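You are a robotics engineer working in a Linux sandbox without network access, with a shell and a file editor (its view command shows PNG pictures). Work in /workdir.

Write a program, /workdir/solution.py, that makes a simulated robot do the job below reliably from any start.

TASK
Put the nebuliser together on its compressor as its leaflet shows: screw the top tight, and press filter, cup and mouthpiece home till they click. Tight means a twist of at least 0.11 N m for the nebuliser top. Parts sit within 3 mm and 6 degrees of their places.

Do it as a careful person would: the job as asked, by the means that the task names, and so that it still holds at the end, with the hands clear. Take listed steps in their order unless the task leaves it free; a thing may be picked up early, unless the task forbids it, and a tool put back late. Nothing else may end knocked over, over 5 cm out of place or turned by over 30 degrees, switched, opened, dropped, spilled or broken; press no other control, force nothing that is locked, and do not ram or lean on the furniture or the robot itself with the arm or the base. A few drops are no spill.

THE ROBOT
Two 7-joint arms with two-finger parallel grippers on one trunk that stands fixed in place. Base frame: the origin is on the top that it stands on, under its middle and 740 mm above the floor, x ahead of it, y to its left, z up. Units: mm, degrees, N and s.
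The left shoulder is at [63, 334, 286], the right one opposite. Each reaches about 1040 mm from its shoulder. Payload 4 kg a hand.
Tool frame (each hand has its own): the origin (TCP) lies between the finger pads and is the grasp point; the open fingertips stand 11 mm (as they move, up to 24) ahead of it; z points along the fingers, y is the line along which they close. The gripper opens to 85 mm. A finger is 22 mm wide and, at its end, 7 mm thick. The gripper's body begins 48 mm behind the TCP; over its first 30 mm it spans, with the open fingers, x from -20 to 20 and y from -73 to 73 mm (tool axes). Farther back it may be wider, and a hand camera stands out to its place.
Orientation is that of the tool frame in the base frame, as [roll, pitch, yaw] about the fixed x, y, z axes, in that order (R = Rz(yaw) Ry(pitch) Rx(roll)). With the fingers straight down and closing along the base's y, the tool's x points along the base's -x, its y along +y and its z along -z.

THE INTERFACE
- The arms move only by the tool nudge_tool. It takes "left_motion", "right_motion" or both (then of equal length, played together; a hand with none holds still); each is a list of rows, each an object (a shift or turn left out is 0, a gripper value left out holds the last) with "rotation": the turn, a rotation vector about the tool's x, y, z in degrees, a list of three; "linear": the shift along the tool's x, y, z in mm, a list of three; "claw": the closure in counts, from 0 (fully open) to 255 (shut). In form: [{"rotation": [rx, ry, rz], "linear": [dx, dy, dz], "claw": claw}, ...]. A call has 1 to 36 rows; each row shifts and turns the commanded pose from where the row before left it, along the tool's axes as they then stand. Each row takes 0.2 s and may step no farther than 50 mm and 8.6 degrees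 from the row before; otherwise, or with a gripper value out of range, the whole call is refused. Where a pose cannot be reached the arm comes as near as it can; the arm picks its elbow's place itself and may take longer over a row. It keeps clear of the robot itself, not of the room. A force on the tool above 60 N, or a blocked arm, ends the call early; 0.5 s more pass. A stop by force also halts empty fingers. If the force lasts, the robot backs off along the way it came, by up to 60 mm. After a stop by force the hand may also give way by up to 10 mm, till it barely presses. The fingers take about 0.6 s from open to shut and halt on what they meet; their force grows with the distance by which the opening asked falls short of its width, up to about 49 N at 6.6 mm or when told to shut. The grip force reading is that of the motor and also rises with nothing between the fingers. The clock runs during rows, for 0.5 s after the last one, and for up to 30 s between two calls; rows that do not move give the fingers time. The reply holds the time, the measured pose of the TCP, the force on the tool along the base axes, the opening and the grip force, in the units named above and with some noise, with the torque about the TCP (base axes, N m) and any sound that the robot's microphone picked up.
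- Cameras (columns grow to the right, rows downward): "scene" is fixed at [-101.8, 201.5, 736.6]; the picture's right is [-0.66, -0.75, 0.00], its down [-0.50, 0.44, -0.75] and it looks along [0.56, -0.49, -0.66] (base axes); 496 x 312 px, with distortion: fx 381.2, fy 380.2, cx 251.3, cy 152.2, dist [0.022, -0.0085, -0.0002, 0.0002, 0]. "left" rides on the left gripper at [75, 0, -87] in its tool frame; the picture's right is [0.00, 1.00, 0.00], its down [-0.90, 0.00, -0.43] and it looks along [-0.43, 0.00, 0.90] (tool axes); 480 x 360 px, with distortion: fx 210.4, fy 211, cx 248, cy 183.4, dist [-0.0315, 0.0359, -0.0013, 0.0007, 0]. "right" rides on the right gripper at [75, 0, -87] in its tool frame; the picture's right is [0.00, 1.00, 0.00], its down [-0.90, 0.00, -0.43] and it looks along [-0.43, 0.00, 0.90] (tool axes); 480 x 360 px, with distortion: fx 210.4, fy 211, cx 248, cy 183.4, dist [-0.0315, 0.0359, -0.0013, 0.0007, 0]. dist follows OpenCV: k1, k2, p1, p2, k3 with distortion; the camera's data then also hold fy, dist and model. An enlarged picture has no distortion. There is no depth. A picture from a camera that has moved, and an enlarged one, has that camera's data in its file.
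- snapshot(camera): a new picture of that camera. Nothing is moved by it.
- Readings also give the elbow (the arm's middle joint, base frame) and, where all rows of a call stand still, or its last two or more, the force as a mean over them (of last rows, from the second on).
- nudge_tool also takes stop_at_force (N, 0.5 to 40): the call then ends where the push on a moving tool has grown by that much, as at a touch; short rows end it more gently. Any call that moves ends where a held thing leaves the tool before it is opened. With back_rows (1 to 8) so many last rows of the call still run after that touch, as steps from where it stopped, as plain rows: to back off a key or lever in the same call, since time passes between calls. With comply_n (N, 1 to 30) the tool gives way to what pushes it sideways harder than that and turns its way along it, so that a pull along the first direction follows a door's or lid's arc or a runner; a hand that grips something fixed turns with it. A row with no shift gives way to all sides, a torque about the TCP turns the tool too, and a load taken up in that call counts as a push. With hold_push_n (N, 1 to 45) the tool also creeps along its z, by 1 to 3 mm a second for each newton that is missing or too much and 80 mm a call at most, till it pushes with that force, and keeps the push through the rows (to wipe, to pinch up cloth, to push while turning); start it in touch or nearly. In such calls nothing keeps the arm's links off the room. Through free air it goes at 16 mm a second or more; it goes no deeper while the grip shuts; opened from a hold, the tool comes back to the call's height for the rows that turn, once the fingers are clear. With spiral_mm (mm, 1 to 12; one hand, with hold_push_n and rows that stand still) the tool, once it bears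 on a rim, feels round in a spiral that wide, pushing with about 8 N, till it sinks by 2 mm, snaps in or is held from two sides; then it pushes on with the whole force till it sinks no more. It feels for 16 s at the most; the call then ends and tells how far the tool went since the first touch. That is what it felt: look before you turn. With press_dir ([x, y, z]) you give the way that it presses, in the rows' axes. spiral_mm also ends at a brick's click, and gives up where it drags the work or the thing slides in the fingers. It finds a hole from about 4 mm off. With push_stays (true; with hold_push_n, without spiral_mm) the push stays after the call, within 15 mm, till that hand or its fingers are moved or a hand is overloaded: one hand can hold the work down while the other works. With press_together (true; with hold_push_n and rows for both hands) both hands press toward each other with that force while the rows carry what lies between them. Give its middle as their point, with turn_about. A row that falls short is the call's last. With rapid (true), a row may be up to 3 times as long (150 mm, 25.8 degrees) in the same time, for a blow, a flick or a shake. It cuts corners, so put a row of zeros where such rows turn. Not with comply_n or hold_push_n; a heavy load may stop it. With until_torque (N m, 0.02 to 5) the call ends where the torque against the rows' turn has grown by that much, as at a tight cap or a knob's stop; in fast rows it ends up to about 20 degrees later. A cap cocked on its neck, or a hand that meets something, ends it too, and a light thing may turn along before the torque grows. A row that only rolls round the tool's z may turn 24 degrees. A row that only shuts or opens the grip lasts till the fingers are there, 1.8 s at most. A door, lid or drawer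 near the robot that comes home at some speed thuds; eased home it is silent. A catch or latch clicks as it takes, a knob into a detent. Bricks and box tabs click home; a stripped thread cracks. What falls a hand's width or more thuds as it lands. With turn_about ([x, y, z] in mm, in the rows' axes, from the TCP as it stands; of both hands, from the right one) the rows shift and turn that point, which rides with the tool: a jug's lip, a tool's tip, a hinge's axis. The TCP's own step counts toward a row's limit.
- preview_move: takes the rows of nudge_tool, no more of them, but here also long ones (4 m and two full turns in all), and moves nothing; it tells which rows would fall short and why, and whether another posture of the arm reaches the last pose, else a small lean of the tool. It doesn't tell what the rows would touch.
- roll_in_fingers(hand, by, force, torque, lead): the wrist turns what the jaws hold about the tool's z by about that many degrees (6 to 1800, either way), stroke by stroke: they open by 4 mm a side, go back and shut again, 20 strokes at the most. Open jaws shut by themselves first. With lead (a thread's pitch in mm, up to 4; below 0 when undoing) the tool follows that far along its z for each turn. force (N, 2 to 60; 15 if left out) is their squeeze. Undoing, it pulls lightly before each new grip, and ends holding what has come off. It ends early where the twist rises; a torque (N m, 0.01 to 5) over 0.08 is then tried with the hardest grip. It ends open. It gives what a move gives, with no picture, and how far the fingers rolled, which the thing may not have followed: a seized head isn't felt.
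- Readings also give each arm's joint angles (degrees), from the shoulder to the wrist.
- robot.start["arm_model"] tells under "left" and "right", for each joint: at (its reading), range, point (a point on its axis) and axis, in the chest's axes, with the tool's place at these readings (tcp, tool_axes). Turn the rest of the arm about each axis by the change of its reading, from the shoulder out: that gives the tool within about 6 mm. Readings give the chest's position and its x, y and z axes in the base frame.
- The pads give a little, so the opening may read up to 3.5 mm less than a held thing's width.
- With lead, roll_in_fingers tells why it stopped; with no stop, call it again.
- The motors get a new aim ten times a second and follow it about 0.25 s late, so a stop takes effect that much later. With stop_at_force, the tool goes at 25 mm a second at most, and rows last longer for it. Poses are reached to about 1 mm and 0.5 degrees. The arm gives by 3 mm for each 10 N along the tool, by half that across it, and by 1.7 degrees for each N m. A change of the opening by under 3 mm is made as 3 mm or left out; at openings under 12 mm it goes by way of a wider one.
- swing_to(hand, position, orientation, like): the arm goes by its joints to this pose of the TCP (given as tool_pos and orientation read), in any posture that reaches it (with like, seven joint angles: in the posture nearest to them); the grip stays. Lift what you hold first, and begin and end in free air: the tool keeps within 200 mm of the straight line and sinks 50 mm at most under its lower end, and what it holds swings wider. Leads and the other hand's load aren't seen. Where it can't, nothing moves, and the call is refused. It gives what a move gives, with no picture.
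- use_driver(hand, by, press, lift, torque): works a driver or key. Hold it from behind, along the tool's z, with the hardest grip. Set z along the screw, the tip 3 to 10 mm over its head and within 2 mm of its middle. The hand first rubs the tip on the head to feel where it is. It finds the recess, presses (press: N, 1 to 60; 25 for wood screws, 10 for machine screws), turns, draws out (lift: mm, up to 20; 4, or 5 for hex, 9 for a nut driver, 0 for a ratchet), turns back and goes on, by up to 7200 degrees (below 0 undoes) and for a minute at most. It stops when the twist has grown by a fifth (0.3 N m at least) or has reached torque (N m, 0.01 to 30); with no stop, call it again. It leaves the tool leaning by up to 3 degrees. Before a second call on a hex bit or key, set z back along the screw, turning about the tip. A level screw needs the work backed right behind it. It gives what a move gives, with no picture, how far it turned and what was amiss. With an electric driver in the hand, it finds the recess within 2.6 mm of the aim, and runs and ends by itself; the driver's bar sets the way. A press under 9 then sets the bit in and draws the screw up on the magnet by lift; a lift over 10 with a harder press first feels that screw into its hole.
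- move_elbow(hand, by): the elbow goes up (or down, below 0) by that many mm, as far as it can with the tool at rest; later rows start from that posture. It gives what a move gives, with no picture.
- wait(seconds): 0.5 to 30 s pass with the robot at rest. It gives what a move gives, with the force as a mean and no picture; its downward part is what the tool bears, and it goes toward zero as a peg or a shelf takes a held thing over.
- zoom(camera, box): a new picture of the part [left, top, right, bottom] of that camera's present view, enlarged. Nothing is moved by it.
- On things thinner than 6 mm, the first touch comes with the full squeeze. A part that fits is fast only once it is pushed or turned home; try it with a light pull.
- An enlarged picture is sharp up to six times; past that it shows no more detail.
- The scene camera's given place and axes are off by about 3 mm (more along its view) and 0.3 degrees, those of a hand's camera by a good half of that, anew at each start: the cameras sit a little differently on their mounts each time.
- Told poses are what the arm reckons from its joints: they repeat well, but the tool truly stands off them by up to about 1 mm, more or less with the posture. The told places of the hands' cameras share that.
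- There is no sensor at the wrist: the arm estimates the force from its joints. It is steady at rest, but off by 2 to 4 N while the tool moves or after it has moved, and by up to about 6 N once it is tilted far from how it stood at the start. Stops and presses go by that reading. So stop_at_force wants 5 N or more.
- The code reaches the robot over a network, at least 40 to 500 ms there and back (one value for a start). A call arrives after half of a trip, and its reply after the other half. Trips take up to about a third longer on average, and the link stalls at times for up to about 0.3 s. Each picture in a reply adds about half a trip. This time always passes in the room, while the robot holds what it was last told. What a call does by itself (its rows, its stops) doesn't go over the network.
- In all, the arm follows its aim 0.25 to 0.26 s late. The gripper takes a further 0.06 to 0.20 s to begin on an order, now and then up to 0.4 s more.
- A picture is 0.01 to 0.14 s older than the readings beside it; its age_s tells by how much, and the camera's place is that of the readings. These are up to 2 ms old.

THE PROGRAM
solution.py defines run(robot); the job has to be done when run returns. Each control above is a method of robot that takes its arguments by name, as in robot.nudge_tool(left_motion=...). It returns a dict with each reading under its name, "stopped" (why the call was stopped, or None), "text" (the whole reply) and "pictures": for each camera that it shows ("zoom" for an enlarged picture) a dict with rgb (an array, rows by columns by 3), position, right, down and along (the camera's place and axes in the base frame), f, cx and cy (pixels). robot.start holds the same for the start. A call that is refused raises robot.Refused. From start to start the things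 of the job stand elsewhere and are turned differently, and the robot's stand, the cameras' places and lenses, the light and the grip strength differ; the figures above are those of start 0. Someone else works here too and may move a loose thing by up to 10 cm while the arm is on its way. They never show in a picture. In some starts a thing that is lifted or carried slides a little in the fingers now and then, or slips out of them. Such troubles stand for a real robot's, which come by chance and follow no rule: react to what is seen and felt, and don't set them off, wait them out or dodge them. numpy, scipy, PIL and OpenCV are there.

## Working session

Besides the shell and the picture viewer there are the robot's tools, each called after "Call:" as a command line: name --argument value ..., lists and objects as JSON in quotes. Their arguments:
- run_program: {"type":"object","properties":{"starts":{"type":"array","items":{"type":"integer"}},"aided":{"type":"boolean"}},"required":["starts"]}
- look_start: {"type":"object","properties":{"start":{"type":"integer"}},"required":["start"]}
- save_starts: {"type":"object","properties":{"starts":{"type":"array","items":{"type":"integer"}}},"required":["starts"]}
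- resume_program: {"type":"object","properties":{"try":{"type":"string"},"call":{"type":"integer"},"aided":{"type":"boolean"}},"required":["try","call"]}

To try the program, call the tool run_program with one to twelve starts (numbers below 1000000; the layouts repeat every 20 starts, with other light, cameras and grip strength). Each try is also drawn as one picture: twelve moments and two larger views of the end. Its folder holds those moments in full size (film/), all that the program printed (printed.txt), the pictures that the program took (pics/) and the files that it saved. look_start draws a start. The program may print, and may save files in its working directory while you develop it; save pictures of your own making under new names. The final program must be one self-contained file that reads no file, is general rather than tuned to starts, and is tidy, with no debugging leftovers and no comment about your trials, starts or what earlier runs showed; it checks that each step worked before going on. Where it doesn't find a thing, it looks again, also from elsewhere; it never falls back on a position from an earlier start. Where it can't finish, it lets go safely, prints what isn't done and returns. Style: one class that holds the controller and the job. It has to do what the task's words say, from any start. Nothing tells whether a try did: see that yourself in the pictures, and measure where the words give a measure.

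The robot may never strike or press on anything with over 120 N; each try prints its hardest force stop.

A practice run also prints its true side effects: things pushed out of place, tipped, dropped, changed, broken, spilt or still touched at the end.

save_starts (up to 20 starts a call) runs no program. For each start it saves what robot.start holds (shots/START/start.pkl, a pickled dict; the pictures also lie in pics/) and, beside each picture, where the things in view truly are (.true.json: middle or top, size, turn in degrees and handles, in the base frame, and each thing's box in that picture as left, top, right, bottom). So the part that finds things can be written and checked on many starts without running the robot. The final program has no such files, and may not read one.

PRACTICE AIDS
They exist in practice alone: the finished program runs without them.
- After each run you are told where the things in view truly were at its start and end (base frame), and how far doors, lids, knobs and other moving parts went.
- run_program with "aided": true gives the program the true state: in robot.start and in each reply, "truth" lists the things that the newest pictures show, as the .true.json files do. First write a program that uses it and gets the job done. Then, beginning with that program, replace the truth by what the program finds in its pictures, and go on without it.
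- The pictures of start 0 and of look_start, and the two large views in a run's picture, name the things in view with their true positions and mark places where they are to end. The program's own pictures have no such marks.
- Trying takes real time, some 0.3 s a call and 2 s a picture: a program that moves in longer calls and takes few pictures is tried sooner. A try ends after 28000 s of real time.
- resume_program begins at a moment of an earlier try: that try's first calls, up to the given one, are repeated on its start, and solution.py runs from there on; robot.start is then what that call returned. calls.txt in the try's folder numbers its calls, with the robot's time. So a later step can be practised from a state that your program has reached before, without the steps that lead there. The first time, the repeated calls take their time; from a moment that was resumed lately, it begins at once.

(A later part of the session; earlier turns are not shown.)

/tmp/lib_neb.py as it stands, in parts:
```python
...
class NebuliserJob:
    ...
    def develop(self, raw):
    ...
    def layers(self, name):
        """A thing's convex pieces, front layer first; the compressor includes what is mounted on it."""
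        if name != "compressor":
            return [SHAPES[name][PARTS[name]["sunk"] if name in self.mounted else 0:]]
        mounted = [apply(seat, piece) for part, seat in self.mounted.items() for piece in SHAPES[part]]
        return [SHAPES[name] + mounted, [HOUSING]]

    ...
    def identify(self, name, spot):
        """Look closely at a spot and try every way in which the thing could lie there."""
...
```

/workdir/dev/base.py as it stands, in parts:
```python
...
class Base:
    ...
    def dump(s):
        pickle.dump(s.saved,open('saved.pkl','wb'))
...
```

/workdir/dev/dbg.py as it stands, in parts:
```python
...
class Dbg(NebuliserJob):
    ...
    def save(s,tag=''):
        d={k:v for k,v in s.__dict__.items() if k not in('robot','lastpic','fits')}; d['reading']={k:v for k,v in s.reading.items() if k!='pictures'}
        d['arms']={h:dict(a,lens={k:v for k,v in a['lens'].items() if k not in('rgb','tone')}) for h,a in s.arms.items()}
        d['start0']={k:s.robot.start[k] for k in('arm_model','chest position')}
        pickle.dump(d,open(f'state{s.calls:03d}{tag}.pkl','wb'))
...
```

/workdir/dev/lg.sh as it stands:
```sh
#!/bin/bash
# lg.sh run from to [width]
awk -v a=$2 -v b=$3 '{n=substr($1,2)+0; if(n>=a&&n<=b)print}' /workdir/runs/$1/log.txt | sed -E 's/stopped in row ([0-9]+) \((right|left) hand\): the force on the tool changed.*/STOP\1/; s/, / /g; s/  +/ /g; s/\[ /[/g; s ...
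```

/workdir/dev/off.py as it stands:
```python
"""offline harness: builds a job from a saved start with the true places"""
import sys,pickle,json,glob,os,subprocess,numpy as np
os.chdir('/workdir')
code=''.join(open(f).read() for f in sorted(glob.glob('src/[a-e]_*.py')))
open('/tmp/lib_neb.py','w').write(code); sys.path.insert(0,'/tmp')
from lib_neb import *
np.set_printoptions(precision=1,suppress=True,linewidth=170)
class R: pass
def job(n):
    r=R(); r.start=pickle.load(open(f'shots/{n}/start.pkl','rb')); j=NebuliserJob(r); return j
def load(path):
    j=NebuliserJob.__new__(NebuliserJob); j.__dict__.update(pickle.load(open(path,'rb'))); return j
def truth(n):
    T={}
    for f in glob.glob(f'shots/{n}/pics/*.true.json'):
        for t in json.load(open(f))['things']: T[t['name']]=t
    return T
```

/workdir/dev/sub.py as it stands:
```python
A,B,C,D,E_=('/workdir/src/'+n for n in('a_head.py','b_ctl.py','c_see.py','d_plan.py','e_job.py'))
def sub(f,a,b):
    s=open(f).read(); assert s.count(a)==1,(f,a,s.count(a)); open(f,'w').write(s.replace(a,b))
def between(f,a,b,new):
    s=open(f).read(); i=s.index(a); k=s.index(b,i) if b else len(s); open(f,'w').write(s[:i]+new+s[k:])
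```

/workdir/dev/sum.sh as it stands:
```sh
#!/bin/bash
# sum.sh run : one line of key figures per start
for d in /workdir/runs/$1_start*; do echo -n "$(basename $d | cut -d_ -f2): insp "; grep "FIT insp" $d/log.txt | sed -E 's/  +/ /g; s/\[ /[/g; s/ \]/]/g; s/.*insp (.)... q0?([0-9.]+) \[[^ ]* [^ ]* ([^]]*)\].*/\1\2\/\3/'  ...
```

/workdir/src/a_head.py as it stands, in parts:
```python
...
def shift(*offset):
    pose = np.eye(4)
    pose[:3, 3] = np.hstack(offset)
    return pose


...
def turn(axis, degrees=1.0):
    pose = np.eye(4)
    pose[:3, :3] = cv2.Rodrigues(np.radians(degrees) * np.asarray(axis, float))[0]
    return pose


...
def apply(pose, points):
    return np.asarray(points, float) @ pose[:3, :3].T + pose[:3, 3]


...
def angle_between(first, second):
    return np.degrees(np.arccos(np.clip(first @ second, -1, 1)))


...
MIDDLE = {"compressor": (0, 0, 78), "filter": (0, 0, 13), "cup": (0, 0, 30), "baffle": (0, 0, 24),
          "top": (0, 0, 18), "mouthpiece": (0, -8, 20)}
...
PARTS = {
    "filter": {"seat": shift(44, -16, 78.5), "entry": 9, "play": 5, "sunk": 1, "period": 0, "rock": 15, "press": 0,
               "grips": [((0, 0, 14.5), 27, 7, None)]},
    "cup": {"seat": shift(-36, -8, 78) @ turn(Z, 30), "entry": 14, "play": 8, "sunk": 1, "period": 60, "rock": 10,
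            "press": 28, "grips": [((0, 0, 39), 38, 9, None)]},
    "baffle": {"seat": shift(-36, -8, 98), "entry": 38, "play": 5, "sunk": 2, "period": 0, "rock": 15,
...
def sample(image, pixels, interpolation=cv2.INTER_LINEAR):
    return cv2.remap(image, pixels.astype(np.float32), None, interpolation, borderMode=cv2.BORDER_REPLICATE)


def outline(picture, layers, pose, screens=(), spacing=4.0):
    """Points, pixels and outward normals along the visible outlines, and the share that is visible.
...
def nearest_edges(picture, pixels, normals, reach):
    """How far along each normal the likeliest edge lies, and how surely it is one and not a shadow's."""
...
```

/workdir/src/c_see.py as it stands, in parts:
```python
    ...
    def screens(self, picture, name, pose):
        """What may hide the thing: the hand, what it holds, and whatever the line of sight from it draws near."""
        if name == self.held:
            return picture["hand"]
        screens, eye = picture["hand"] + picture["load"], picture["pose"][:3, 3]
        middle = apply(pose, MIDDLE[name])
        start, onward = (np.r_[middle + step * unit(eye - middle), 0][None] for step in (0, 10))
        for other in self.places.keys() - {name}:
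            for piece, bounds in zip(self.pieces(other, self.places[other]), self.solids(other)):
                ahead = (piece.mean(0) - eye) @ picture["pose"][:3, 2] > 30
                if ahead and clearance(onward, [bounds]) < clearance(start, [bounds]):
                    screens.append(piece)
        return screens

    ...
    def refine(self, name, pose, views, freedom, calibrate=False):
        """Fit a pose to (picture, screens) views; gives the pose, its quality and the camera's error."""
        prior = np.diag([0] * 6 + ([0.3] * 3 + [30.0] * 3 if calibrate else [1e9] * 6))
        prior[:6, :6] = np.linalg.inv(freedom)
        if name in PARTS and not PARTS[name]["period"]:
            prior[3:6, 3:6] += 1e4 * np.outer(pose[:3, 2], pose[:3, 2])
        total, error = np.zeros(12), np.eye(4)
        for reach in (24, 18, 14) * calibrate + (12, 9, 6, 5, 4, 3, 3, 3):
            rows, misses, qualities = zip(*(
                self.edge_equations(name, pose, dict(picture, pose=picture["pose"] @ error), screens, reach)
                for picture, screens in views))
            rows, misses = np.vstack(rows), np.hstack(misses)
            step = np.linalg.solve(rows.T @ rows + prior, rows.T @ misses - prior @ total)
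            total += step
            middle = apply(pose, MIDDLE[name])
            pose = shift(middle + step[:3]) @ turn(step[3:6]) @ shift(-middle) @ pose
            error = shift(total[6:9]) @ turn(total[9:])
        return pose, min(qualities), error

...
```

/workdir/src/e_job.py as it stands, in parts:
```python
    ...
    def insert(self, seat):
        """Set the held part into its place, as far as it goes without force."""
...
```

```bash
cd /workdir && dev/sum.sh 026 | cut -c1-420; dev/lg.sh 026_start1 160 270 170
```

```text
start1: insp f.79/2.4 [144 231s] FIT insp cup q0.91 [0.1 0.1 1.3] [-0. -0. -0.] err [-0.3 0.1 0.3] tilt 0/0 yaw -0.1 [275 392s] FIT inspect baff q0.46 [-4.9 0.3 5.5] [8.7 10.6 0.1] err [-113.7 120.3 126.5] tilt 14/98 b.46/10.5 [315 430s] FIT inspect baff q0.48 [-5.2 3.5 4.2] [1.3 13.4 -0.1] err [-114. 124. 125.3] tilt 14/98 b.48/9.2 [355 469s] FIT inspect baff q0.49 [-5.5 0.2 4.] [9.3 10.2 0.1] err [-113.8 120.1 125.
start10: insp f.78/1.6 [148 193s] FIT insp cup q0.96 [-0. 0. 1.1] [0. 0. 0.] err [-0. 0.3 0.1] tilt 0/0 yaw 0.1 b.64/2.1 [223 277s] FIT insp top q0.92 [0.1 0. 4.5] [0. 0. 0.] err [-0.1 0.4 0.6] tilt 0/0 [286 363s] FIT insp top q0.92 [0.1 -0.1 -0.2] [0. 0. -0.] err [-0.3 0.3 -0.2] tilt 0/0 m.87/10.9  spir 0 snapF 18.9 17.8 27.0  Tz  0.09 0.87 0.71 minq q0.27 hold baff q0.68 conf comp 
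start2: insp f.77/2.2 [170 241s] FIT insp cup q0.97 [0. 0. 1.5] [-0. -0. -0.] err [-1.3 -0.8 0.6] tilt 0/0 yaw 0.6 b.67/2. [246 334s] FIT insp top q0.93 [-0. -0.1 4.9] [0. 0. 0.] err [-1.3 -0.8 0.9] tilt 0/0 [311 433s] FIT insp top q0.92 [-0. 0. 0.2] [-0. 0. 0.] err [-0.4 -0.2 0.3] tilt 0/0 m.58/9.7  spir 0 snapF 25.2 23.2 24.8  Tz  0.34 0.89 1.15 minq q0.21 hold baff q0.60 conf comp 
start4: insp f.79/3.1 [129 163s] FIT insp cup q0.97 [0.1 -0.1 1.8] [-0. -0. 0.] err [-0.2 0.5 0.8] tilt 0/0 yaw 0.8 b.63/1.3 [202 249s] FIT insp top q0.92 [0.1 -0. 5.1] [-0. 0. 0.] err [-0.4 0.7 1.1] tilt 0/0 [265 336s] FIT insp top q0.92 [0. -0.1 0.9] [-0. 0. -0.] err [-0.2 0.8 1.] tilt 0/0 m.87/11.4  spir 0 snapF 26.0 19.7 21.5  Tz  0.24 0.74 0.8 minq q0.19 hold baff q0.59 conf mout 
start5: insp f.85/2. [141 224s] FIT insp cup q0.95 [-0. 0.1 1.3] [-0. 0. -0.] err [0.8 -0.2 0.3] tilt 0/0 yaw -0.7 b.65/1.7 [245 379s] FIT insp top q0.93 [-0. -0. 4.7] [0. 0. 0.] err [0.6 0.2 0.8] tilt 0/0 [308 490s] FIT insp top q0.91 [0. -0. 0.2] [0. -0. 0.] err [0.5 0.5 0.3] tilt 0/0 m.91/11.4  spir 0 snapF 30.4 28.3 27.7  Tz  0.36 0.58 0.59 minq q0.22 hold baff q0.69 conf comp 
start6: insp f.81/2.3 [172 254s] FIT insp cup q0.97 [0.1 -0. 1.3] [0. 0. -0.] err [0.6 -0.3 0.2] tilt 0/0 yaw 0.8 [215 313s] FIT inspect baff q0.55 [-0.8 -5.4 4.5] [-12.3 2.3 -0.2] err [-0.7 -5.8 9.2] tilt 13/0 b.60/6.4 [258 360s] FIT inspect baff q0.54 [-5.5 -1.4 4.] [-8.3 8.8 -0.] err [-5.2 -2.3 8.9] tilt 12/0 b.61/6.6 b.60/-0. [333 452s] FIT insp top q0.93 [0. -0. 4.6] [0. -0. -0.] err [0.6 -0.1 0.7] tilt 0/0 [402
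start7: insp f.84/2.7 [265 472s] FIT insp cup q0.96 [-0.1 0. 1.7] [0. -0. 0.] err [-0.2 -1. 0.8] tilt 0/0 yaw 1.5 [310 538s] FIT inspect baff q0.61 [3. -5. 4.8] [18.7 -17.7 0.2] err [5.2 -4.1 9.5] tilt 26/0 b.61/9.8 b.64/2.2 [386 636s] FIT insp top q0.92 [0. 0. 4.8] [-0. 0. 0.] err [0.7 -1.6 0.9] tilt 0/0 [509 805s] FIT insp top q0.92 [0. -0.1 0.8] [-0. 0. 0.] err [-0.1 -0.3 0.9] tilt 0/0 m.87/12.8  spir 0 snapF 22.3
start9: insp f.79/1.7 [160 212s] FIT insp cup q0.93 [-0. 0.1 1.4] [-0. -0. 0.] err [0.1 -0.4 0.5] tilt 0/0 yaw -0.5 b.71/2.1 [236 301s] FIT insp top q0.91 [-0. -0.1 4.6] [0. -0. 0.] err [0.3 -0.2 0.7] tilt 0/0 [301 396s] FIT insp top q0.90 [0. -0.1 -0.1] [0. -0. 0.] err [0.4 -0.1 -0.1] tilt 0/0 m.75/10.9  spir 0 snapF 26.2 22.5 23.2  Tz  0.23 0.88 0.9 minq q0.28 hold baff q0.58 conf mout 
[160] nudge [400.0 -199.8 320.0] [-179.9 0.0 -0.2] F [0.2 -0.1 0.1] Tz -0.03 w 24.8 0.1 
[161] swing [230.9 -327.4 129.9] [179.9 19.9 -0.3] F [1.7 0.4 0.2] Tz 0.06 w 24.8 0.1 
[162] FIT conf baff q0.93 [0.2 0.4 -0. ] [-0. -0. 0.] err [-0.8 -0. -0. ] tilt 0/0
[163] nudge stop [219.5 -326.7 96.9] [179.9 19.9 -0.3] F [0.7 0.9 1.0] Tz 0.23 w 24.8 0.2 
[164] FIT conf baff q0.92 [0.2 -0.2 0. ] [-0. -0. 0.] err [-0.5 -0.2 0. ] tilt 0/0
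[165] nudge stop [207.7 -327.6 63.7] [179.9 19.9 -0.3] F [1.2 -0.5 0.1] Tz 0.22 w 24.8 0.1 
[166] FIT conf baff q0.88 [0.2 0.1 -0. ] [-0. -0. -0.] err [-0.4 -0.2 -0. ] tilt 0/0
[167] nudge [207.9 -327.6 63.7] [179.9 19.8 -0.3] F [1.2 -0.4 0.2] Tz 0.22 w 13.1 36.3 
[168] FIT conf baff q0.81 [0.1 -0.1 0. ] [-0. -0. -0.] err [-0.3 -0.3 0. ] tilt 0/0
[169] nudge stop [207.8 -327.4 98.7] [179.9 19.8 -0.3] F [0.9 0.7 -0.4] Tz 0.09 w 13.1 35.7 
[170] FIT hold baff q0.98 [-0. -0. 0.] [-0. -0. -0.] err [-0.4 -0.1 0. ] tilt 0/0
[170] >> lay_down
[170] >> stopover
[170] -> [420. -340. 0.] tilt 0 cpu 1.6
[171] swing [424.6 -343.0 98.3] [179.7 19.9 -30.4] F [1.1 0.7 0.2] Tz 0.2 w 13.1 36.0 
[172] FIT hold baff q0.96 [-0.1 0.7 -0.1] [-0.1 -0.3 0. ] err [0. 0.6 -0.4] tilt 0/0
[173] nudge stop [425.9 -343.6 76.8] [-179.8 20.1 -30.2] F [0.8 0.6 -0.1] Tz 0.16 w 0.0 2.2 ['STOP3
[173] !! the baffle has slipped out of the hand
[173] >> back_off
[174] nudge [424.4 -343.4 99.5] [-179.8 20.0 -30.2] F [-0.1 0.5 -0.5] Tz 0.01 w 1.9 0.2 
[174] >> advance baffle
[174] >> survey
[175] swing [399.7 -200.0 319.9] [-179.9 0.0 0.0] F [1.2 0.5 -0.7] Tz 0.01 w 1.9 0.0 
[177] FIT conf mout q0.91 [0.2 -0.3 -0. ] [0. -0. -0.] err [-0.1 0. 0.5] tilt 90/90
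[178] FIT conf comp q0.89 [-0.3 -0.1 -0. ] [-0. 0. 0.] err [0.2 -0.4 0. ] tilt 0/0
[179] ID baffle q0.34 [262.3 74.4 24. ] tilt 0
[180] ID baffle q0.54 [473.5 -326.3 10.1] tilt 98
[181] swing [230.1 -110.1 290.3] [-179.9 0.1 -0.1] F [0.9 -0.5 0.1] Tz 0.01 w 1.9 0.1 
[183] FIT conf top q0.89 [-0.4 -0.3 0. ] [0. -0. 0.] err [-0.3 -0.1 -0.5] tilt 0/0
[184] FIT conf mout q0.90 [-0.1 -0.2 0. ] [0.3 0. 0. ] err [-0.2 -0.2 0.5] tilt 90/90
[185] ID baffle q0.35 [260.6 73.1 24. ] tilt 0
[186] ID baffle q0.35 [255.7 71.7 24. ] tilt 0
[187] swing [289.7 -359.9 290.3] [-179.9 0.1 -0.1] F [0.9 0.7 0.7] Tz 0.08 w 1.9 0.0 
[189] FIT conf comp q0.85 [0.6 0.4 -0.1] [0. 0. -0.1] err [0.8 0. -0. ] tilt 0/0
[190] FIT conf top q0.83 [0.9 0.4 -0. ] [0. -0. -0.] err [0.6 0.3 -0.5] tilt 0/0
[191] FIT conf mout q0.82 [0.8 0. -0. ] [-0. -0. -0.] err [0.6 -0.1 0.5] tilt 90/90
[192] ID baffle q0.48 [264.3 75.5 10.1] tilt 98
[193] ID baffle q0.47 [475. -326.4 10.1] tilt 98
[194] swing [330.3 0.2 309.5] [179.8 0.3 19.8] F [1.0 0.3 0.0] Tz 0.05 w 1.9 0.0 
[196] FIT conf comp q0.89 [-0.6 -0.9 0.1] [-0. 0. 0.2] err [0.2 -0.8 0. ] tilt 0/0
[197] FIT conf mout q0.93 [-0.7 0.2 0. ] [-0.1 -0. 0. ] err [-0.1 0.1 0.5] tilt 90/90
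[198] ID baffle q0.36 [252.5 82.8 10.1] tilt 98
[199] ID baffle q0.39 [263.4 83.6 24. ] tilt 0
[200] ID baffle q0.83 [474.4 -326.9 10.2] tilt 98
[200] >> best_grasp baffle
[200] -> lean 8 w 12 cpu 0.1 [-1. 35. -0. 126. -5. 11. 11.]
[200] >> pick baffle
[201] nudge [330.2 0.2 309.6] [179.9 0.2 19.8] F [0.9 0.4 0.0] Tz 0.04 w 24.8 0.1 
[202] swing [438.3 -330.4 96.7] [179.9 -8.1 5.9] F [-0.6 1.8 -0.1] Tz -0.07 w 24.8 0.1 
[203] FIT conf baff q0.78 [0. 1. -0.] [0. -0.1 0. ] err [-0.5 -0.4 -0.4] tilt 98/98
[204] nudge stop [443.4 -329.5 62.6] [179.8 -8.1 6.0] F [1.1 0.7 0.8] Tz 0.14 w 24.8 0.0 
[205] FIT conf baff q0.81 [0.1 0.1 0. ] [0. -0. 0.] err [-0.3 -0.2 -0.4] tilt 98/98
[206] nudge stop [448.5 -328.2 27.9] [179.8 -8.1 6.0] F [0.0 0.7 0.3] Tz 0.24 w 24.8 0.2 
[207] FIT conf baff q0.78 [0.1 0.3 -0. ] [0. -0.1 0. ] err [-0.3 0.1 -0.4] tilt 98/98
[208] nudge [448.6 -328.1 28.0] [179.8 -8.1 6.0] F [0.0 0.7 0.4] Tz 0.24 w 13.6 36.0 
[209] FIT conf baff q0.85 [-0.1 0.1 0. ] [0. 0. -0.] err [0.6 0.3 -0.4] tilt 98/98
[210] nudge stop [448.9 -328.0 63.3] [179.8 -8.1 6.0] F [1.3 1.1 -1.4] Tz -0.14 w 13.6 36.2 
[211] FIT hold baff q0.93 [-0.1 -0. -0. ] [-0. -0. -0.] err [-0.2 0.3 -0.1] tilt 98/98
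[211] >> lay_down
[211] >> stopover
[211] -> [432. -319. 14.] tilt 98 cpu 1.2
[212] swing [407.1 -362.5 62.9] [179.8 -8.0 60.2] F [1.2 0.5 -0.1] Tz 0.04 w 13.6 35.4 
[213] FIT hold baff q0.92 [0. 0. -0.] [-0. -0. -0.] err [-0. 0.6 -0.6] tilt 98/98
[214] nudge stop [406.8 -362.8 36.1] [179.8 -8.0 60.1] F [0.7 0.1 0.6] Tz 0.1 w 13.6 36.3 
[215] nudge stop [407.2 -363.1 28.1] [179.8 -8.0 60.1] F [0.1 0.3 -0.3] Tz 0.04 w 13.6 36.0 ['STOP10
[216] nudge [407.2 -363.0 28.1] [179.8 -8.0 60.1] F [0.0 0.4 -0.4] Tz 0.02 w 27.2 0.0 
[217] nudge [401.9 -371.0 97.3] [179.7 -8.0 60.1] F [0.2 0.4 -1.2] Tz 0.08 w 27.2 0.1 
[218] ID baffle q0.81 [420.7 -340.7 10.1] tilt 98
[218] >> advance baffle
[218] >> survey
[219] swing [399.8 -200.5 320.6] [-179.8 -0.1 0.0] F [-0.3 1.8 -1.0] Tz -0.13 w 27.2 0.1 
[221] FIT conf top q0.90 [-0.6 0.2 -0. ] [0. 0. 0.] err [0. 0.5 -0.5] tilt 0/0
[222] FIT conf comp q0.87 [0.2 0.9 0. ] [-0. 0. -0.] err [0.5 0. 0.1] tilt 0/0
[223] FIT conf baff q0.87 [-0.3 -0.2 0. ] [-0. -0.1 0. ] err [-0.6 -0.4 -0.4] tilt 98/98
[223] >> best_grasp baffle
[223] -> lean 48 w 12 cpu 0.1 [-47. 52. -0. 128. -73. 48. -0.]
[223] >> pick baffle
[224] nudge [400.0 -199.4 320.2] [-179.8 0.0 0.0] F [0.0 1.5 -0.9] Tz -0.1 w 24.0 0.1 
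[225] swing [375.4 -418.0 73.5] [179.8 48.2 -120.6] F [0.7 2.1 -0.6] Tz 0.14 w 24.0 0.0 
[226] FIT conf baff q0.90 [0.6 1. 0. ] [-0. -0.1 0. ] err [-0.1 0.7 -0.4] tilt 98/98
[227] nudge stop [388.9 -393.5 50.6] [179.9 48.1 -120.4] F [-0.2 1.1 0.7] Tz 0.16 w 24.0 0.1 
[228] FIT conf baff q0.83 [0.5 0.2 0. ] [0. -0. 0.] err [0.4 0.8 -0.4] tilt 98/98
[229] nudge stop [402.0 -371.3 26.5] [179.9 48.1 -120.4] F [0.6 0.1 0.7] Tz 0.3 w 24.0 0.1 
[230] FIT conf baff q0.77 [-0.3 -0.6 0.1] [0. -0.1 0. ] err [0.1 0.2 -0.3] tilt 98/98
[231] nudge [402.1 -371.4 26.6] [179.9 48.1 -120.4] F [0.6 0.3 0.6] Tz 0.29 w 12.5 37.7 
[232] FIT LOST baff q0.26 [-1.6 -3.3 -0.1] [0. 0. -0.] err [-0.5 -3. -0.4] tilt 98/98
[233] nudge stop [402.5 -371.7 62.1] [180.0 48.1 -120.3] F [1.2 0.3 -0.3] Tz 0.18 w 12.5 37.8 
[234] FIT hold baff q0.30 [0. 0. 0.] [-0. 0. -0.] err [0.5 -0.1 0.2] tilt 98/98
[234] >> lay_down
[234] >> stopover
[234] -> [420. -340. 0.] tilt 0 cpu 0.7
[235] swing [411.3 -368.0 66.7] [-163.6 38.9 -89.2] F [1.0 -0.1 -0.4] Tz 0.26 w 2.4 0.0 ['stopped (right hand): the held thing left the tool; the commanded pose is now th
[235] !! the baffle has slipped out of the hand
[235] >> back_off
[236] nudge [411.1 -368.2 66.5] [-163.7 39.0 -89.3] F [1.1 -0.1 -0.1] Tz 0.28 w 2.4 0.1 
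[236] >> advance baffle
[236] >> survey
[237] swing [399.8 -199.9 320.2] [-179.8 0.1 -0.1] F [0.4 0.6 -0.7] Tz 0.0 w 2.4 0.1 
[239] FIT conf mout q0.92 [0.1 0. -0. ] [-0.1 -0. -0. ] err [-0. 0.1 0.5] tilt 90/90
[240] FIT conf comp q0.87 [-0.1 -0.3 0. ] [-0. 0. 0.] err [0.3 -0.2 0.1] tilt 0/0
[241] ID baffle q0.36 [257. 70.2 10.1] tilt 98
[242] ID baffle q0.57 [440.2 -338. 10.1] tilt 98
[243] swing [230.4 -110.3 289.8] [-179.8 0.1 -0.2] F [0.7 0.7 -1.0] Tz -0.04 w 2.4 0.0 
[245] FIT conf top q0.89 [-0.1 -0.5 0. ] [0. -0. 0.] err [-0.1 0. -0.5] tilt 0/0
[246] FIT conf mout q0.90 [-0.1 -0.2 -0. ] [0.3 0. 0. ] err [-0.2 -0.1 0.5] tilt 90/90
[247] ID baffle q0.33 [260.3 72.5 24. ] tilt 0
[248] ID baffle q0.30 [257.7 71. 24. ] tilt 0
[249] swing [289.6 -360.1 289.9] [-179.9 0.0 -0.1] F [1.1 1.2 0.3] Tz 0.09 w 2.4 0.1 
[251] FIT conf comp q0.83 [0.4 0.2 -0.1] [0. 0. -0.1] err [0.7 0. -0. ] tilt 0/0
[252] FIT conf top q0.86 [0.8 0.2 -0. ] [-0. -0. -0.] err [0.7 0.2 -0.5] tilt 0/0
[253] FIT conf mout q0.82 [0.9 -0.2 -0. ] [0. 0. -0.] err [0.7 -0.3 0.5] tilt 90/90
[254] ID baffle q0.49 [264.3 75. 10.1] tilt 98
[255] ID baffle q0.49 [440.4 -337.8 10.1] tilt 98
[256] swing [329.7 0.8 309.7] [179.8 0.3 19.8] F [-0.1 0.6 0.0] Tz 0.09 w 2.4 0.1 
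[258] FIT conf comp q0.90 [-0.7 -1. 0.1] [-0. 0. 0.1] err [-0. -1. 0.1] tilt 0/0
[259] FIT conf mout q0.90 [-1.1 0.3 0. ] [-0.1 -0. 0. ] err [-0.4 0. 0.5] tilt 90/90
[260] ID baffle q0.41 [263.3 83.7 24. ] tilt 0
[261] ID baffle q0.43 [263.1 83.3 24. ] tilt 0
[262] ID baffle q0.44 [440. -338.7 10.2] tilt 98
[263] ID baffle q0.36 [327.5 87.4 24. ] tilt 0
[264] swing [399.7 -350.0 310.1] [180.0 -0.2 -60.3] F [1.0 1.1 0.2] Tz -0.01 w 2.4 0.1 
[266] ID baffle q0.54 [440.3 -337.5 10.1] tilt 98
[267] swing [169.8 -130.0 259.8] [179.9 -0.1 59.8] F [1.7 -0.2 0.0] Tz 0.09 w 2.4 0.2 
[269] FIT conf top q0.90 [-0.4 -0.1 0. ] [0. -0. -0.] err [0.4 0.1 -0.5] tilt 0/0
[270] FIT conf comp q0.87 [1. 0.3 -0. ] [-0. -0. 0.2] err [1. -0.7 0.1] tilt 0/0
```

```bash
cd /workdir && cat dev/ff.py; ls runs/026_start1 | grep baff | head -50
```

```text
import sys; sys.path.insert(0,'/workdir/dev')
from off import *
from PIL import Image
j=job(0)
def dev(p):
    p=dict(p); p['tone']=cv2.GaussianBlur(np.log(p['rgb']+np.float32(25)),(0,0),1.1); p['grain']=max(float(np.median(length(p['tone'][:,2:]-p['tone'][:,:-2])))/2,0.002); return p
D=[]
for f in sorted(glob.glob('runs/023_start*/hold*.pkl')):
    d=pickle.load(open(f,'rb')); d['pose']=d['tool']@d['hold']
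    if d['name']=='filter' and abs(angle_between(d['pose'][:3,2],Z)-d['t']['tilt'])<1: d['pic']=dev(d['pic']); d['s']=[apply(d['tool'],p) for p in hand_blocks(d['width'])]; D.append(d); print(f)
def score(v,show=False):
    R,z0,z1,rt,rp=v
    SHAPES['filter']=[lathe((rp,0),(rp,z0)),lathe((R,z0),(R,z1),(rt,21))]
    q=[];ims=[]
    for d in D:
        p,qq,_=j.refine('filter',d['pose'],[(d['pic'],d['s'])],leeway(np.eye(4),(1,1,.01),(.01,.01,.01))); q.append(qq)
        if show:
            im=cv2.resize(np.clip(d['pic']['rgb']*1.5,0,255).astype(np.uint8),None,fx=3,fy=3,interpolation=cv2.INTER_CUBIC)
            for a in outline(d['pic'],[SHAPES['filter']],p,d['s'])[1]: cv2.circle(im,(int(round(a[0]*3+1)),int(round(a[1]*3+1))),1,(255,0,0),-1)
            ims.append(im[330:750,540:900])
    if show: print(np.round(q,2).tolist()); Image.fromarray(np.hstack(ims[:4])).save('view/a.png')
    return np.mean(q)
v=np.array([13.3,8.5,20,12,8.9]); b=score(v,1); print(b)
for step in (.5,.2):
  for it in range(3):
    for i in range(5):
        for s in (step,-step):
            u=v.copy(); u[i]+=s; c=score(u)
            if c>b+.001: b,v=c,u; break
  print(v.tolist(),b)
score(v,1)
m011_baff_id92.jpg
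m066_baff_co92.jpg
m157_baff_co92.jpg
m162_baff_co93.jpg
m164_baff_co92.jpg
m166_baff_co88.jpg
m168_baff_co81.jpg
m170_baff_ho98.jpg
m172_baff_ho96.jpg
m180_baff_id54.jpg
m200_baff_id83.jpg
m203_baff_co78.jpg
m205_baff_co81.jpg
m207_baff_co78.jpg
m209_baff_co85.jpg
m211_baff_ho93.jpg
m213_baff_ho92.jpg
m218_baff_id81.jpg
m223_baff_co87.jpg
m226_baff_co90.jpg
m228_baff_co83.jpg
m230_baff_co77.jpg
m232_baff_LO26.jpg
m234_baff_ho30.jpg
m242_baff_id57.jpg
m266_baff_id54.jpg
m272_baff_id63.jpg
m275_baff_in46.jpg
m282_baff_id59.jpg
m295_baff_id52.jpg
m306_baff_id55.jpg
m312_baff_id61.jpg
m315_baff_in48.jpg
m322_baff_id59.jpg
m346_baff_id53.jpg
m352_baff_id63.jpg
m355_baff_in49.jpg
m362_baff_id58.jpg
m386_baff_id55.jpg
m392_baff_id63.jpg
m395_baff_in48.jpg
m402_baff_id58.jpg
m426_baff_id55.jpg
m432_baff_id63.jpg
m435_baff_in47.jpg
m442_baff_id57.jpg
m455_baff_id51.jpg
m466_baff_id58.jpg
m472_baff_id62.jpg
m475_baff_in51.jpg
```

```bash
cd /workdir && cat dev/mont.py; R=runs/026_start1; python3 dev/mont.py view/a.png 4 0 0.8 $R/m180_baff* $R/m200_baff* $R/m242_baff* $R/m266_baff* $R/m272_baff* $R/m232_baff* $R/m234_baff* $R/m275_baff* runs/026_start6/m215_baff_in60.jpg runs/026_start7/m310_baff_in61.jpg $(ls runs/026_start9/*baff_in*) $R/m170_baff*
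```

```text
import sys
from PIL import Image, ImageDraw
def mont(files,out,cols=3,rot=False,scale=1):
    ims=[Image.open(f).convert('RGB') for f in files]
    if rot: ims=[i.rotate(180) for i in ims]
    if scale!=1: ims=[i.resize((int(i.width*scale),int(i.height*scale)),Image.LANCZOS) for i in ims]
    w=max(i.width for i in ims);h=max(i.height for i in ims)
    W=Image.new('RGB',(w*min(cols,len(ims)),h*((len(ims)+cols-1)//cols)))
    for k,(i,f) in enumerate(zip(ims,files)):
        ImageDraw.Draw(i).text((2,2),'/'.join(x for x in f.split('/')[-3:] if x!='pics'),fill=(255,255,0))
        W.paste(i,(w*(k%cols),h*(k//cols)))
    W.save(out)
if __name__=='__main__':
    a=sys.argv[1:]
    mont(a[4:],a[0],int(a[1]),a[2]=='1',float(a[3]))
```

View /workdir/view/a.png

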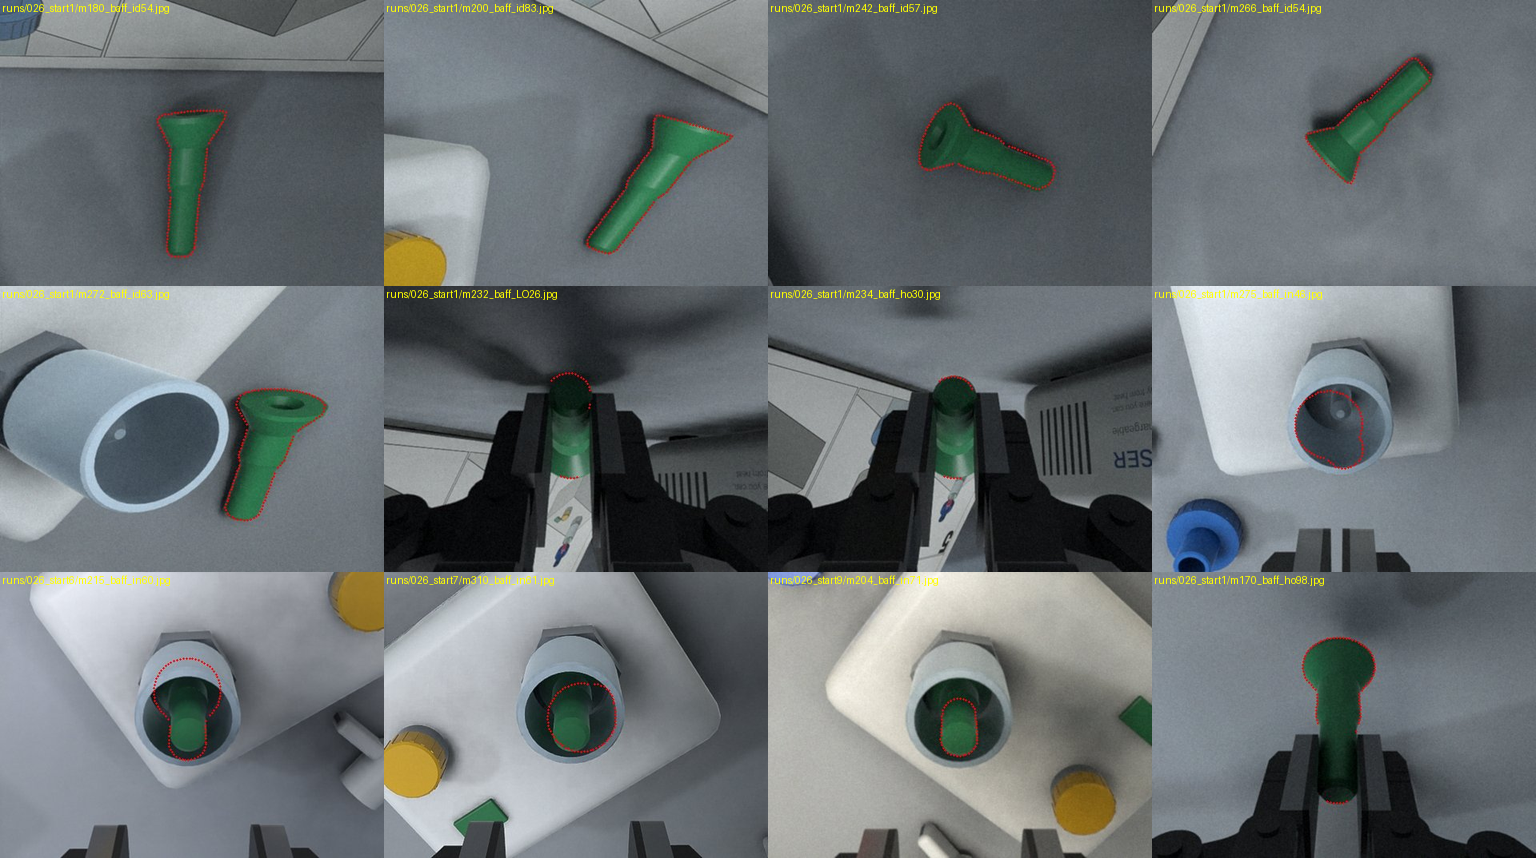

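```bash
cd /workdir && ls runs/026_start1/pics | sed -n '1,6p'; ls runs/026_start1/pics | wc -l; cat runs/026_start1/pics/$(ls runs/026_start1/pics | grep json | sed -n 20p); sed -n 238,244p runs/026_start1/calls.txt; dev/lg.sh 026_start1 470 500 150; dev/lg.sh 026_start6 196 216 150
```

```text
000_left.json
000_left.png
000_right.json
000_right.png
000_scene.json
000_scene.png
1076
{"position": [497.6, -371.8, 118.1], "right": [-0.0014, -1.0, 0.0015], "down": [-0.9039, 0.0019, 0.4277], "along": [-0.4277, -0.0008, -0.9039], "f": 474.3, "cx": 238.1, "cy": 96.9, "age_s": 0.023}238 358.8 s zoom
239 359.1 s zoom
240 359.5 s zoom
241 359.9 s zoom
242 360.6 s zoom
243 363.6 s swing_to
244 363.8 s zoom
[470] FIT conf comp q0.87 [0.8 -0.1 0. ] [-0. -0. 0.2] err [1.1 -0.9 0.2] tilt 0/0
[471] FIT conf mout q0.93 [0.3 -0.1 0. ] [0.6 0. -0. ] err [0.2 -0. 0.5] tilt 90/90
[472] ID baffle q0.62 [440.7 -338.9 10.2] tilt 98
[473] swing [330.5 -221.9 248.0] [-179.9 0.1 21.8] F [0.9 1.2 -0.3] Tz 0.03 w 2.4 0.1 
[474] FIT conf comp q0.90 [-0.7 0.8 -0. ] [-0. -0. -0.1] err [0.5 -0.1 0.1] tilt 0/0
[475] FIT inspect baff q0.51 [-2. -1.8 3.9] [18. 16. -0.3] err [-110.2 117.9 124.7] tilt 24/98
[475] FIT insp baff q0.51 [-2. -1.8 8.9] [18. 16. -0.3] err [-110.2 117.9 124.7] tilt 24/98
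[475] !! the baffle doesn't sit in its place
[475] >> back_off
[476] nudge [330.3 -221.4 248.1] [-180.0 0.0 21.9] F [1.0 1.2 -0.3] Tz 0.01 w 2.4 0.0 
[476] >> advance baffle
[476] >> survey
[477] swing [400.3 -200.3 320.4] [-179.9 -0.1 -0.1] F [-1.0 1.1 -1.0] Tz -0.22 w 2.4 0.0 
[479] FIT conf mout q0.92 [-0.5 0.2 -0. ] [-0.8 -0.1 0. ] err [-0.2 0.2 0.5] tilt 90/90
[480] FIT conf comp q0.88 [-0.2 -0.1 0. ] [-0. 0. -0.] err [0.3 -0.2 0.2] tilt 0/0
[481] ID baffle q0.37 [252.9 83.6 10.1] tilt 98
[482] ID baffle q0.59 [440. -337.9 10.1] tilt 98
[483] swing [230.3 -109.4 290.0] [-179.9 -0.2 0.0] F [1.3 1.0 -1.3] Tz 0.02 w 2.4 0.0 
[485] FIT conf top q0.90 [-0.4 0.2 -0. ] [0. -0. 0.] err [-0.1 0.2 -0.5] tilt 0/0
[486] FIT conf mout q0.89 [0.3 -0.1 0. ] [0.4 0. -0. ] err [-0. 0.1 0.5] tilt 90/90
[487] ID baffle q0.33 [260.5 73. 24. ] tilt 0
[488] ID baffle q0.34 [259.7 72.5 24. ] tilt 0
[489] swing [290.0 -360.1 289.8] [179.9 -0.1 0.0] F [1.1 0.7 -0.1] Tz 0.01 w 2.4 0.0 
[491] FIT conf comp q0.84 [0.2 0.2 -0.1] [0. 0. -0.2] err [0.5 0. 0.1] tilt 0/0
[492] FIT conf top q0.87 [0.4 0.2 -0. ] [0. -0. -0.] err [0.3 0.4 -0.5] tilt 0/0
[493] FIT conf mout q0.82 [0.4 -0.2 -0. ] [-0. -0. -0.] err [0.4 -0.1 0.5] tilt 90/90
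[494] ID baffle q0.32 [257.2 83.7 10.1] tilt 98
[495] ID baffle q0.45 [439.9 -337.7 10.1] tilt 98
[496] swing [329.8 0.1 310.0] [-179.9 0.0 20.1] F [0.7 -0.3 -0.8] Tz 0.06 w 2.4 0.0 
[498] FIT conf comp q0.90 [-0.3 -0.6 0.1] [-0. 0. 0.1] err [0.2 -0.6 0.1] tilt 0/0
[499] FIT conf mout q0.90 [-0.5 0.3 0. ] [-0.2 -0. 0. ] err [-0.1 0.2 0.5] tilt 90/90
[500] ID baffle q0.41 [263.6 83.8 24. ] tilt 0
[196] nudge stop [208.6 -249.9 99.2] [179.9 19.9 29.9] F [1.3 0.1 -2.2] Tz -0.03 w 13.1 40.0 
[197] FIT hold baff q0.98 [-0.3 -0. -0.1] [0.4 0. -0. ] err [0.2 -1. -0. ] tilt 0/1
[197] >> insert
[198] swing [208.8 -249.1 170.2] [179.9 19.9 29.9] F [0.0 0.1 -2.7] Tz 0.02 w 13.1 38.7 
[199] swing [271.9 -88.3 235.2] [179.3 20.1 50.6] F [0.0 -0.2 -1.2] Tz -0.09 w 13.1 38.6 
[200] FIT conf comp q0.93 [0.7 0.7 -0. ] [-0. 0. -0.] err [0.2 -0. -0. ] tilt 0/0
[201] FIT hold baff q0.92 [0.4 -0.6 0.3] [0.1 0.3 0. ] err [0.7 -1. 0.3] tilt 0/0
[202] nudge stop [272.0 -87.9 203.8] [179.3 20.1 50.5] F [0.7 -0.3 0.4] Tz 0.02 w 13.1 38.5 
[203] FIT conf comp q0.92 [0. -0.2 -0. ] [-0. 0. 0.] err [0.3 -0.2 -0.1] tilt 0/0
[204] FIT hold baff q0.93 [0.4 1. 0.6] [0.1 0.2 -0. ] err [1.2 -0.6 0.5] tilt 0/0
[205] nudge stop [271.4 -88.6 203.8] [179.3 20.1 50.5] F [0.7 0.1 0.3] Tz -0.01 w 13.1 38.6 
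[206] FIT conf comp q0.91 [0. 0. -0.1] [-0. 0. 0.] err [0.3 -0.2 -0.1] tilt 0/0
[207] FIT hold baff q0.94 [0.2 -0.3 -0.3] [0.1 0. 0. ] err [0.8 -0.6 0.2] tilt 0/0
[208] nudge stop [271.9 -88.0 162.3] [178.9 19.6 50.4] F [1.7 -0.7 1.1] Tz 0.19 w 13.1 39.0 ['STOP24
[209] FIT conf comp q0.89 [0.1 0.2 0.1] [0. 0. -0.] err [0.4 0.1 -0. ] tilt 0/0
[210] FIT hold baff q0.35 [0. 0. 0.] [-0. -0. -0.] err [0.7 -0.9 0.7] tilt 0/0
[211] nudge [271.9 -87.8 162.3] [178.9 19.6 50.4] F [0.8 0.3 -0.3] Tz 0.14 w 26.4 0.2 
[212] nudge [285.9 -69.6 228.2] [178.9 19.5 50.4] F [1.1 0.6 -0.8] Tz -0.14 w 26.4 0.0 
[213] swing [268.3 -92.8 248.1] [179.8 0.0 48.5] F [1.3 0.9 -0.4] Tz 0.17 w 26.4 0.0 
[214] FIT conf comp q0.90 [0.1 -0.1 -0.1] [0. 0. -0.] err [0.6 0. -0.1] tilt 0/0
[215] FIT inspect baff q0.55 [-0.8 -5.4 4.5] [-12.3 2.3 -0.2] err [-0.7 -5.8 9.2] tilt 13/0
[215] FIT insp baff q0.60 [0.1 -0.1 6.4] [0. 0. 0.] err [-0.1 -1.2 6.3] tilt 0/0
[215] !! the baffle doesn't sit in its place
[215] >> back_off
[216] nudge [268.5 -92.6 248.1] [179.8 0.0 48.5] F [1.4 0.9 -0.5] Tz 0.15 w 26.4 0.1 
[216] >> advance baffle
[216] >> survey
```

```bash
cd /workdir && ls runs/026_start1/pics | sed -n '7,14p'; cat > dev/pp.py <<'EOF'
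"""helpers to replay a run's zoom pictures"""
import sys; sys.path.insert(0,'/workdir/dev')
from off import *
from PIL import Image
def zooms(run):
    calls=[l.split() for l in open(f'runs/{run}/calls.txt') if l[0].isdigit()]
    z=[int(c[0]) for c in calls if c[3].startswith('zoom')]
    fs=sorted(glob.glob(f'runs/{run}/pics/*zoom*.png'),key=lambda f:int(os.path.basename(f).split('_')[0]))
    assert len(fs)==len(z),(len(fs),len(z))
    return dict(zip(z,fs))
def state(run,call):
    fs=[f for f in sorted(glob.glob(f'runs/{run}/state*.pkl')) if int(os.path.basename(f)[5:-4])<=call]
    j=load(fs[-1]); j.robot=R(); j.robot.start=j.start0; return j
def pic(j,run,call):
    f=zooms(run)[call]; raw=json.load(open(f[:-4]+'.json')); raw['rgb']=np.array(Image.open(f).convert('RGB'))
    p=j.develop(raw); p['hand']=[]; p['load']=[]; return p
EOF
cat > dev/t1.py <<'EOF'
from pp import *
run='026_start1'; j=state(run,242); p=pic(j,run,242)
j.picture=lambda *a:p
pose,q=j.identify('baffle',np.array([440,-338,16.])); print(q,p['grain'])
pts,px,n,_=outline(p,j.layers('baffle'),pose)
m,f=nearest_edges(p,px,n,3)
np.set_printoptions(precision=1,linewidth=200)
print(m[::3]);print(f[::3])
steps=np.arange(-8,8.1,1)
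for i in (10,40,70,100):
    pr=sample(p['rgb'].astype(np.float32),(px[i]+steps[:,None]*n[i])[None])[0]
    print(i,f[i]);print(pr.T.round())
EOF
cd dev && python3 t1.py
```

```text
004_zoom.json
004_zoom.png
006_zoom.json
006_zoom.png
007_zoom.json
007_zoom.png
008_zoom.json
008_zoom.png
0.5826759423586925 0.007765212096273899
[-1.6 -2.2 -2.1 -1.6 -0.   0.4  0.2  0.1 -0.  -0.4 -0.   1.   0.  -0.1  2.   0.4  0.2 -0.2 -0.1  0.4 -0.  -0.8 -3.4 -0.1  2.3 -0.9  3.2  2.2  1.3  0.8 -1.3 -2.1  1.9  1.4  1.   1.6]
[1.  1.  1.  1.  1.  1.  1.  1.  1.  1.  1.  1.  1.  1.  1.  1.  1.  1.  1.  1.  1.  0.1 0.  1.  1.  1.  1.  1.  1.  1.  1.  0.6 1.  1.  0.2 1. ]
10 1.0
[[31. 31. 30. 30. 29. 28. 32. 42. 57. 62. 65. 65. 66. 68. 70. 71. 71.]
 [64. 66. 64. 65. 64. 60. 59. 62. 69. 70. 69. 69. 70. 72. 76. 77. 78.]
 [46. 48. 47. 45. 45. 44. 48. 55. 68. 71. 73. 73. 73. 77. 80. 80. 79.]]
40 1.0
[[33. 31. 29. 30. 31. 32. 34. 32. 38. 45. 41. 32. 31. 35. 37. 37. 41.]
 [73. 73. 71. 71. 69. 66. 63. 61. 64. 65. 54. 40. 35. 38. 38. 41. 45.]
 [49. 48. 46. 47. 46. 46. 46. 44. 50. 56. 49. 38. 37. 40. 41. 44. 47.]]
70 1.0
[[29. 27. 28. 31. 33. 34. 32. 31. 38. 56. 67. 72. 70. 67. 69. 72. 73.]
 [77. 77. 79. 80. 80. 79. 76. 69. 67. 74. 75. 78. 76. 72. 73. 78. 79.]
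 [48. 50. 50. 52. 53. 53. 54. 50. 53. 69. 79. 81. 79. 75. 77. 79. 82.]]
100 1.0
[[25. 28. 29. 36. 43. 40. 36. 37. 41. 43. 49. 54. 59. 56. 54. 58. 61.]
 [58. 59. 55. 56. 57. 48. 40. 40. 44. 47. 53. 60. 64. 58. 60. 62. 63.]
 [40. 43. 41. 47. 51. 46. 42. 42. 47. 50. 55. 63. 67. 61. 64. 65. 68.]]
```

```bash
cd /workdir && python3 - <<'EOF'
import sys; sys.path.insert(0,'dev')
from sub import *
sub(C,'''        if name in PARTS and not PARTS[name]["period"]:
            prior[3:6, 3:6] += 1e4 * np.outer(pose[:3, 2], pose[:3, 2])
        total, error = np.zeros(12), np.eye(4)
''','''        is_round = name in PARTS and not PARTS[name]["period"]
        total, error = np.zeros(12), np.eye(4)
''')
sub(C,'''            middle = apply(pose, MIDDLE[name])
            pose = shift(middle + step[:3]) @ turn(step[3:6]) @ shift(-middle) @ pose
''','''            middle, idle_spin = apply(pose, MIDDLE[name]), is_round * step[3:6] @ pose[:3, 2]
            pose = shift(middle + step[:3]) @ turn(step[3:6]) @ shift(-middle) @ pose @ turn(Z, -idle_spin)
''')
EOF
cat > dev/t2.py <<'EOF'
from pp import *
import re
run='026_start1'
for c,spot in ((180,(474,-326)),(193,(474,-326)),(242,(440,-338)),(255,(440,-338)),(262,(440,-338)),(266,(440,-338)),(272,(440,-338)),(254,(264,75)),(192,(264,75))):
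    j=state(run,c); p=pic(j,run,c); j.picture=lambda *a:p; j.places.pop('baffle',0); j.held=None
    pose,q=j.identify('baffle',np.array([*spot,16.])); print(c,round(q,2),apply(pose,MIDDLE['baffle']),round(angle_between(pose[:3,2],Z),2))
EOF
cd dev && python3 t2.py
```

```text
180 0.56 [ 473.8 -326.3   10.1] 98.2
193 0.47 [ 475.  -326.5   10.1] 98.2
242 0.83 [ 440.1 -337.9   10.1] 98.2
255 0.73 [ 440.6 -337.8   10.1] 98.2
262 0.77 [ 439.8 -338.6   10.2] 98.2
266 0.73 [ 440.1 -337.4   10.2] 98.2
272 0.86 [ 440.8 -338.5   10.2] 98.2
254 0.41 [264.4  74.2  10.1] 98.2
192 0.46 [263.9  74.6  10.1] 98.2
```

```bash
cd /workdir && cat > dev/t3.py <<'EOF'
from pp import *
run='026_start1'; D=[]
for c,spot in ((180,(474,-326)),(193,(474,-326)),(200,(474,-326)),(203,(474,-326)),(223,(420,-340)),(242,(440,-338)),(255,(440,-338)),(266,(440,-338))):
    j=state(run,c); p=pic(j,run,c); j.picture=lambda *a:p; j.places.pop('baffle',0); j.held=None
    pose,q=j.identify('baffle',np.array([*spot,16.])); D.append((p,pose)); print(c,q)
ims=[]
for p,pose in D:
    im=cv2.resize(np.clip(p['rgb']*2.0,0,255).astype(np.uint8),None,fx=2,fy=2,interpolation=cv2.INTER_CUBIC)
    pts,px,n,_=outline(p,j.layers('baffle'),pose); m,f=nearest_edges(p,px,n,3)
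    for a,ff in zip(px,f): cv2.circle(im,(int(round(a[0]*2+.5)),int(round(a[1]*2+.5))),1,(255,0,0) if ff>.5 else (0,0,255),-1)
    c=(px.max(0)+px.min(0)); ims.append(cv2.getRectSubPix(im,(400,440),tuple(c)))
Image.fromarray(np.vstack([np.hstack(ims[:4]),np.hstack(ims[4:])])).save('/workdir/view/a.png')
pickle.dump(D,open('/tmp/baf.pkl','wb'))
EOF
cd dev && python3 t3.py
```

```text
180 0.5647983031065009
193 0.4679780936903066
200 0.8374350329542897
203 0.7072607746616978
223 0.8028588876619004
242 0.8260404467494082
255 0.7322265740766765
266 0.7297384954882623
```

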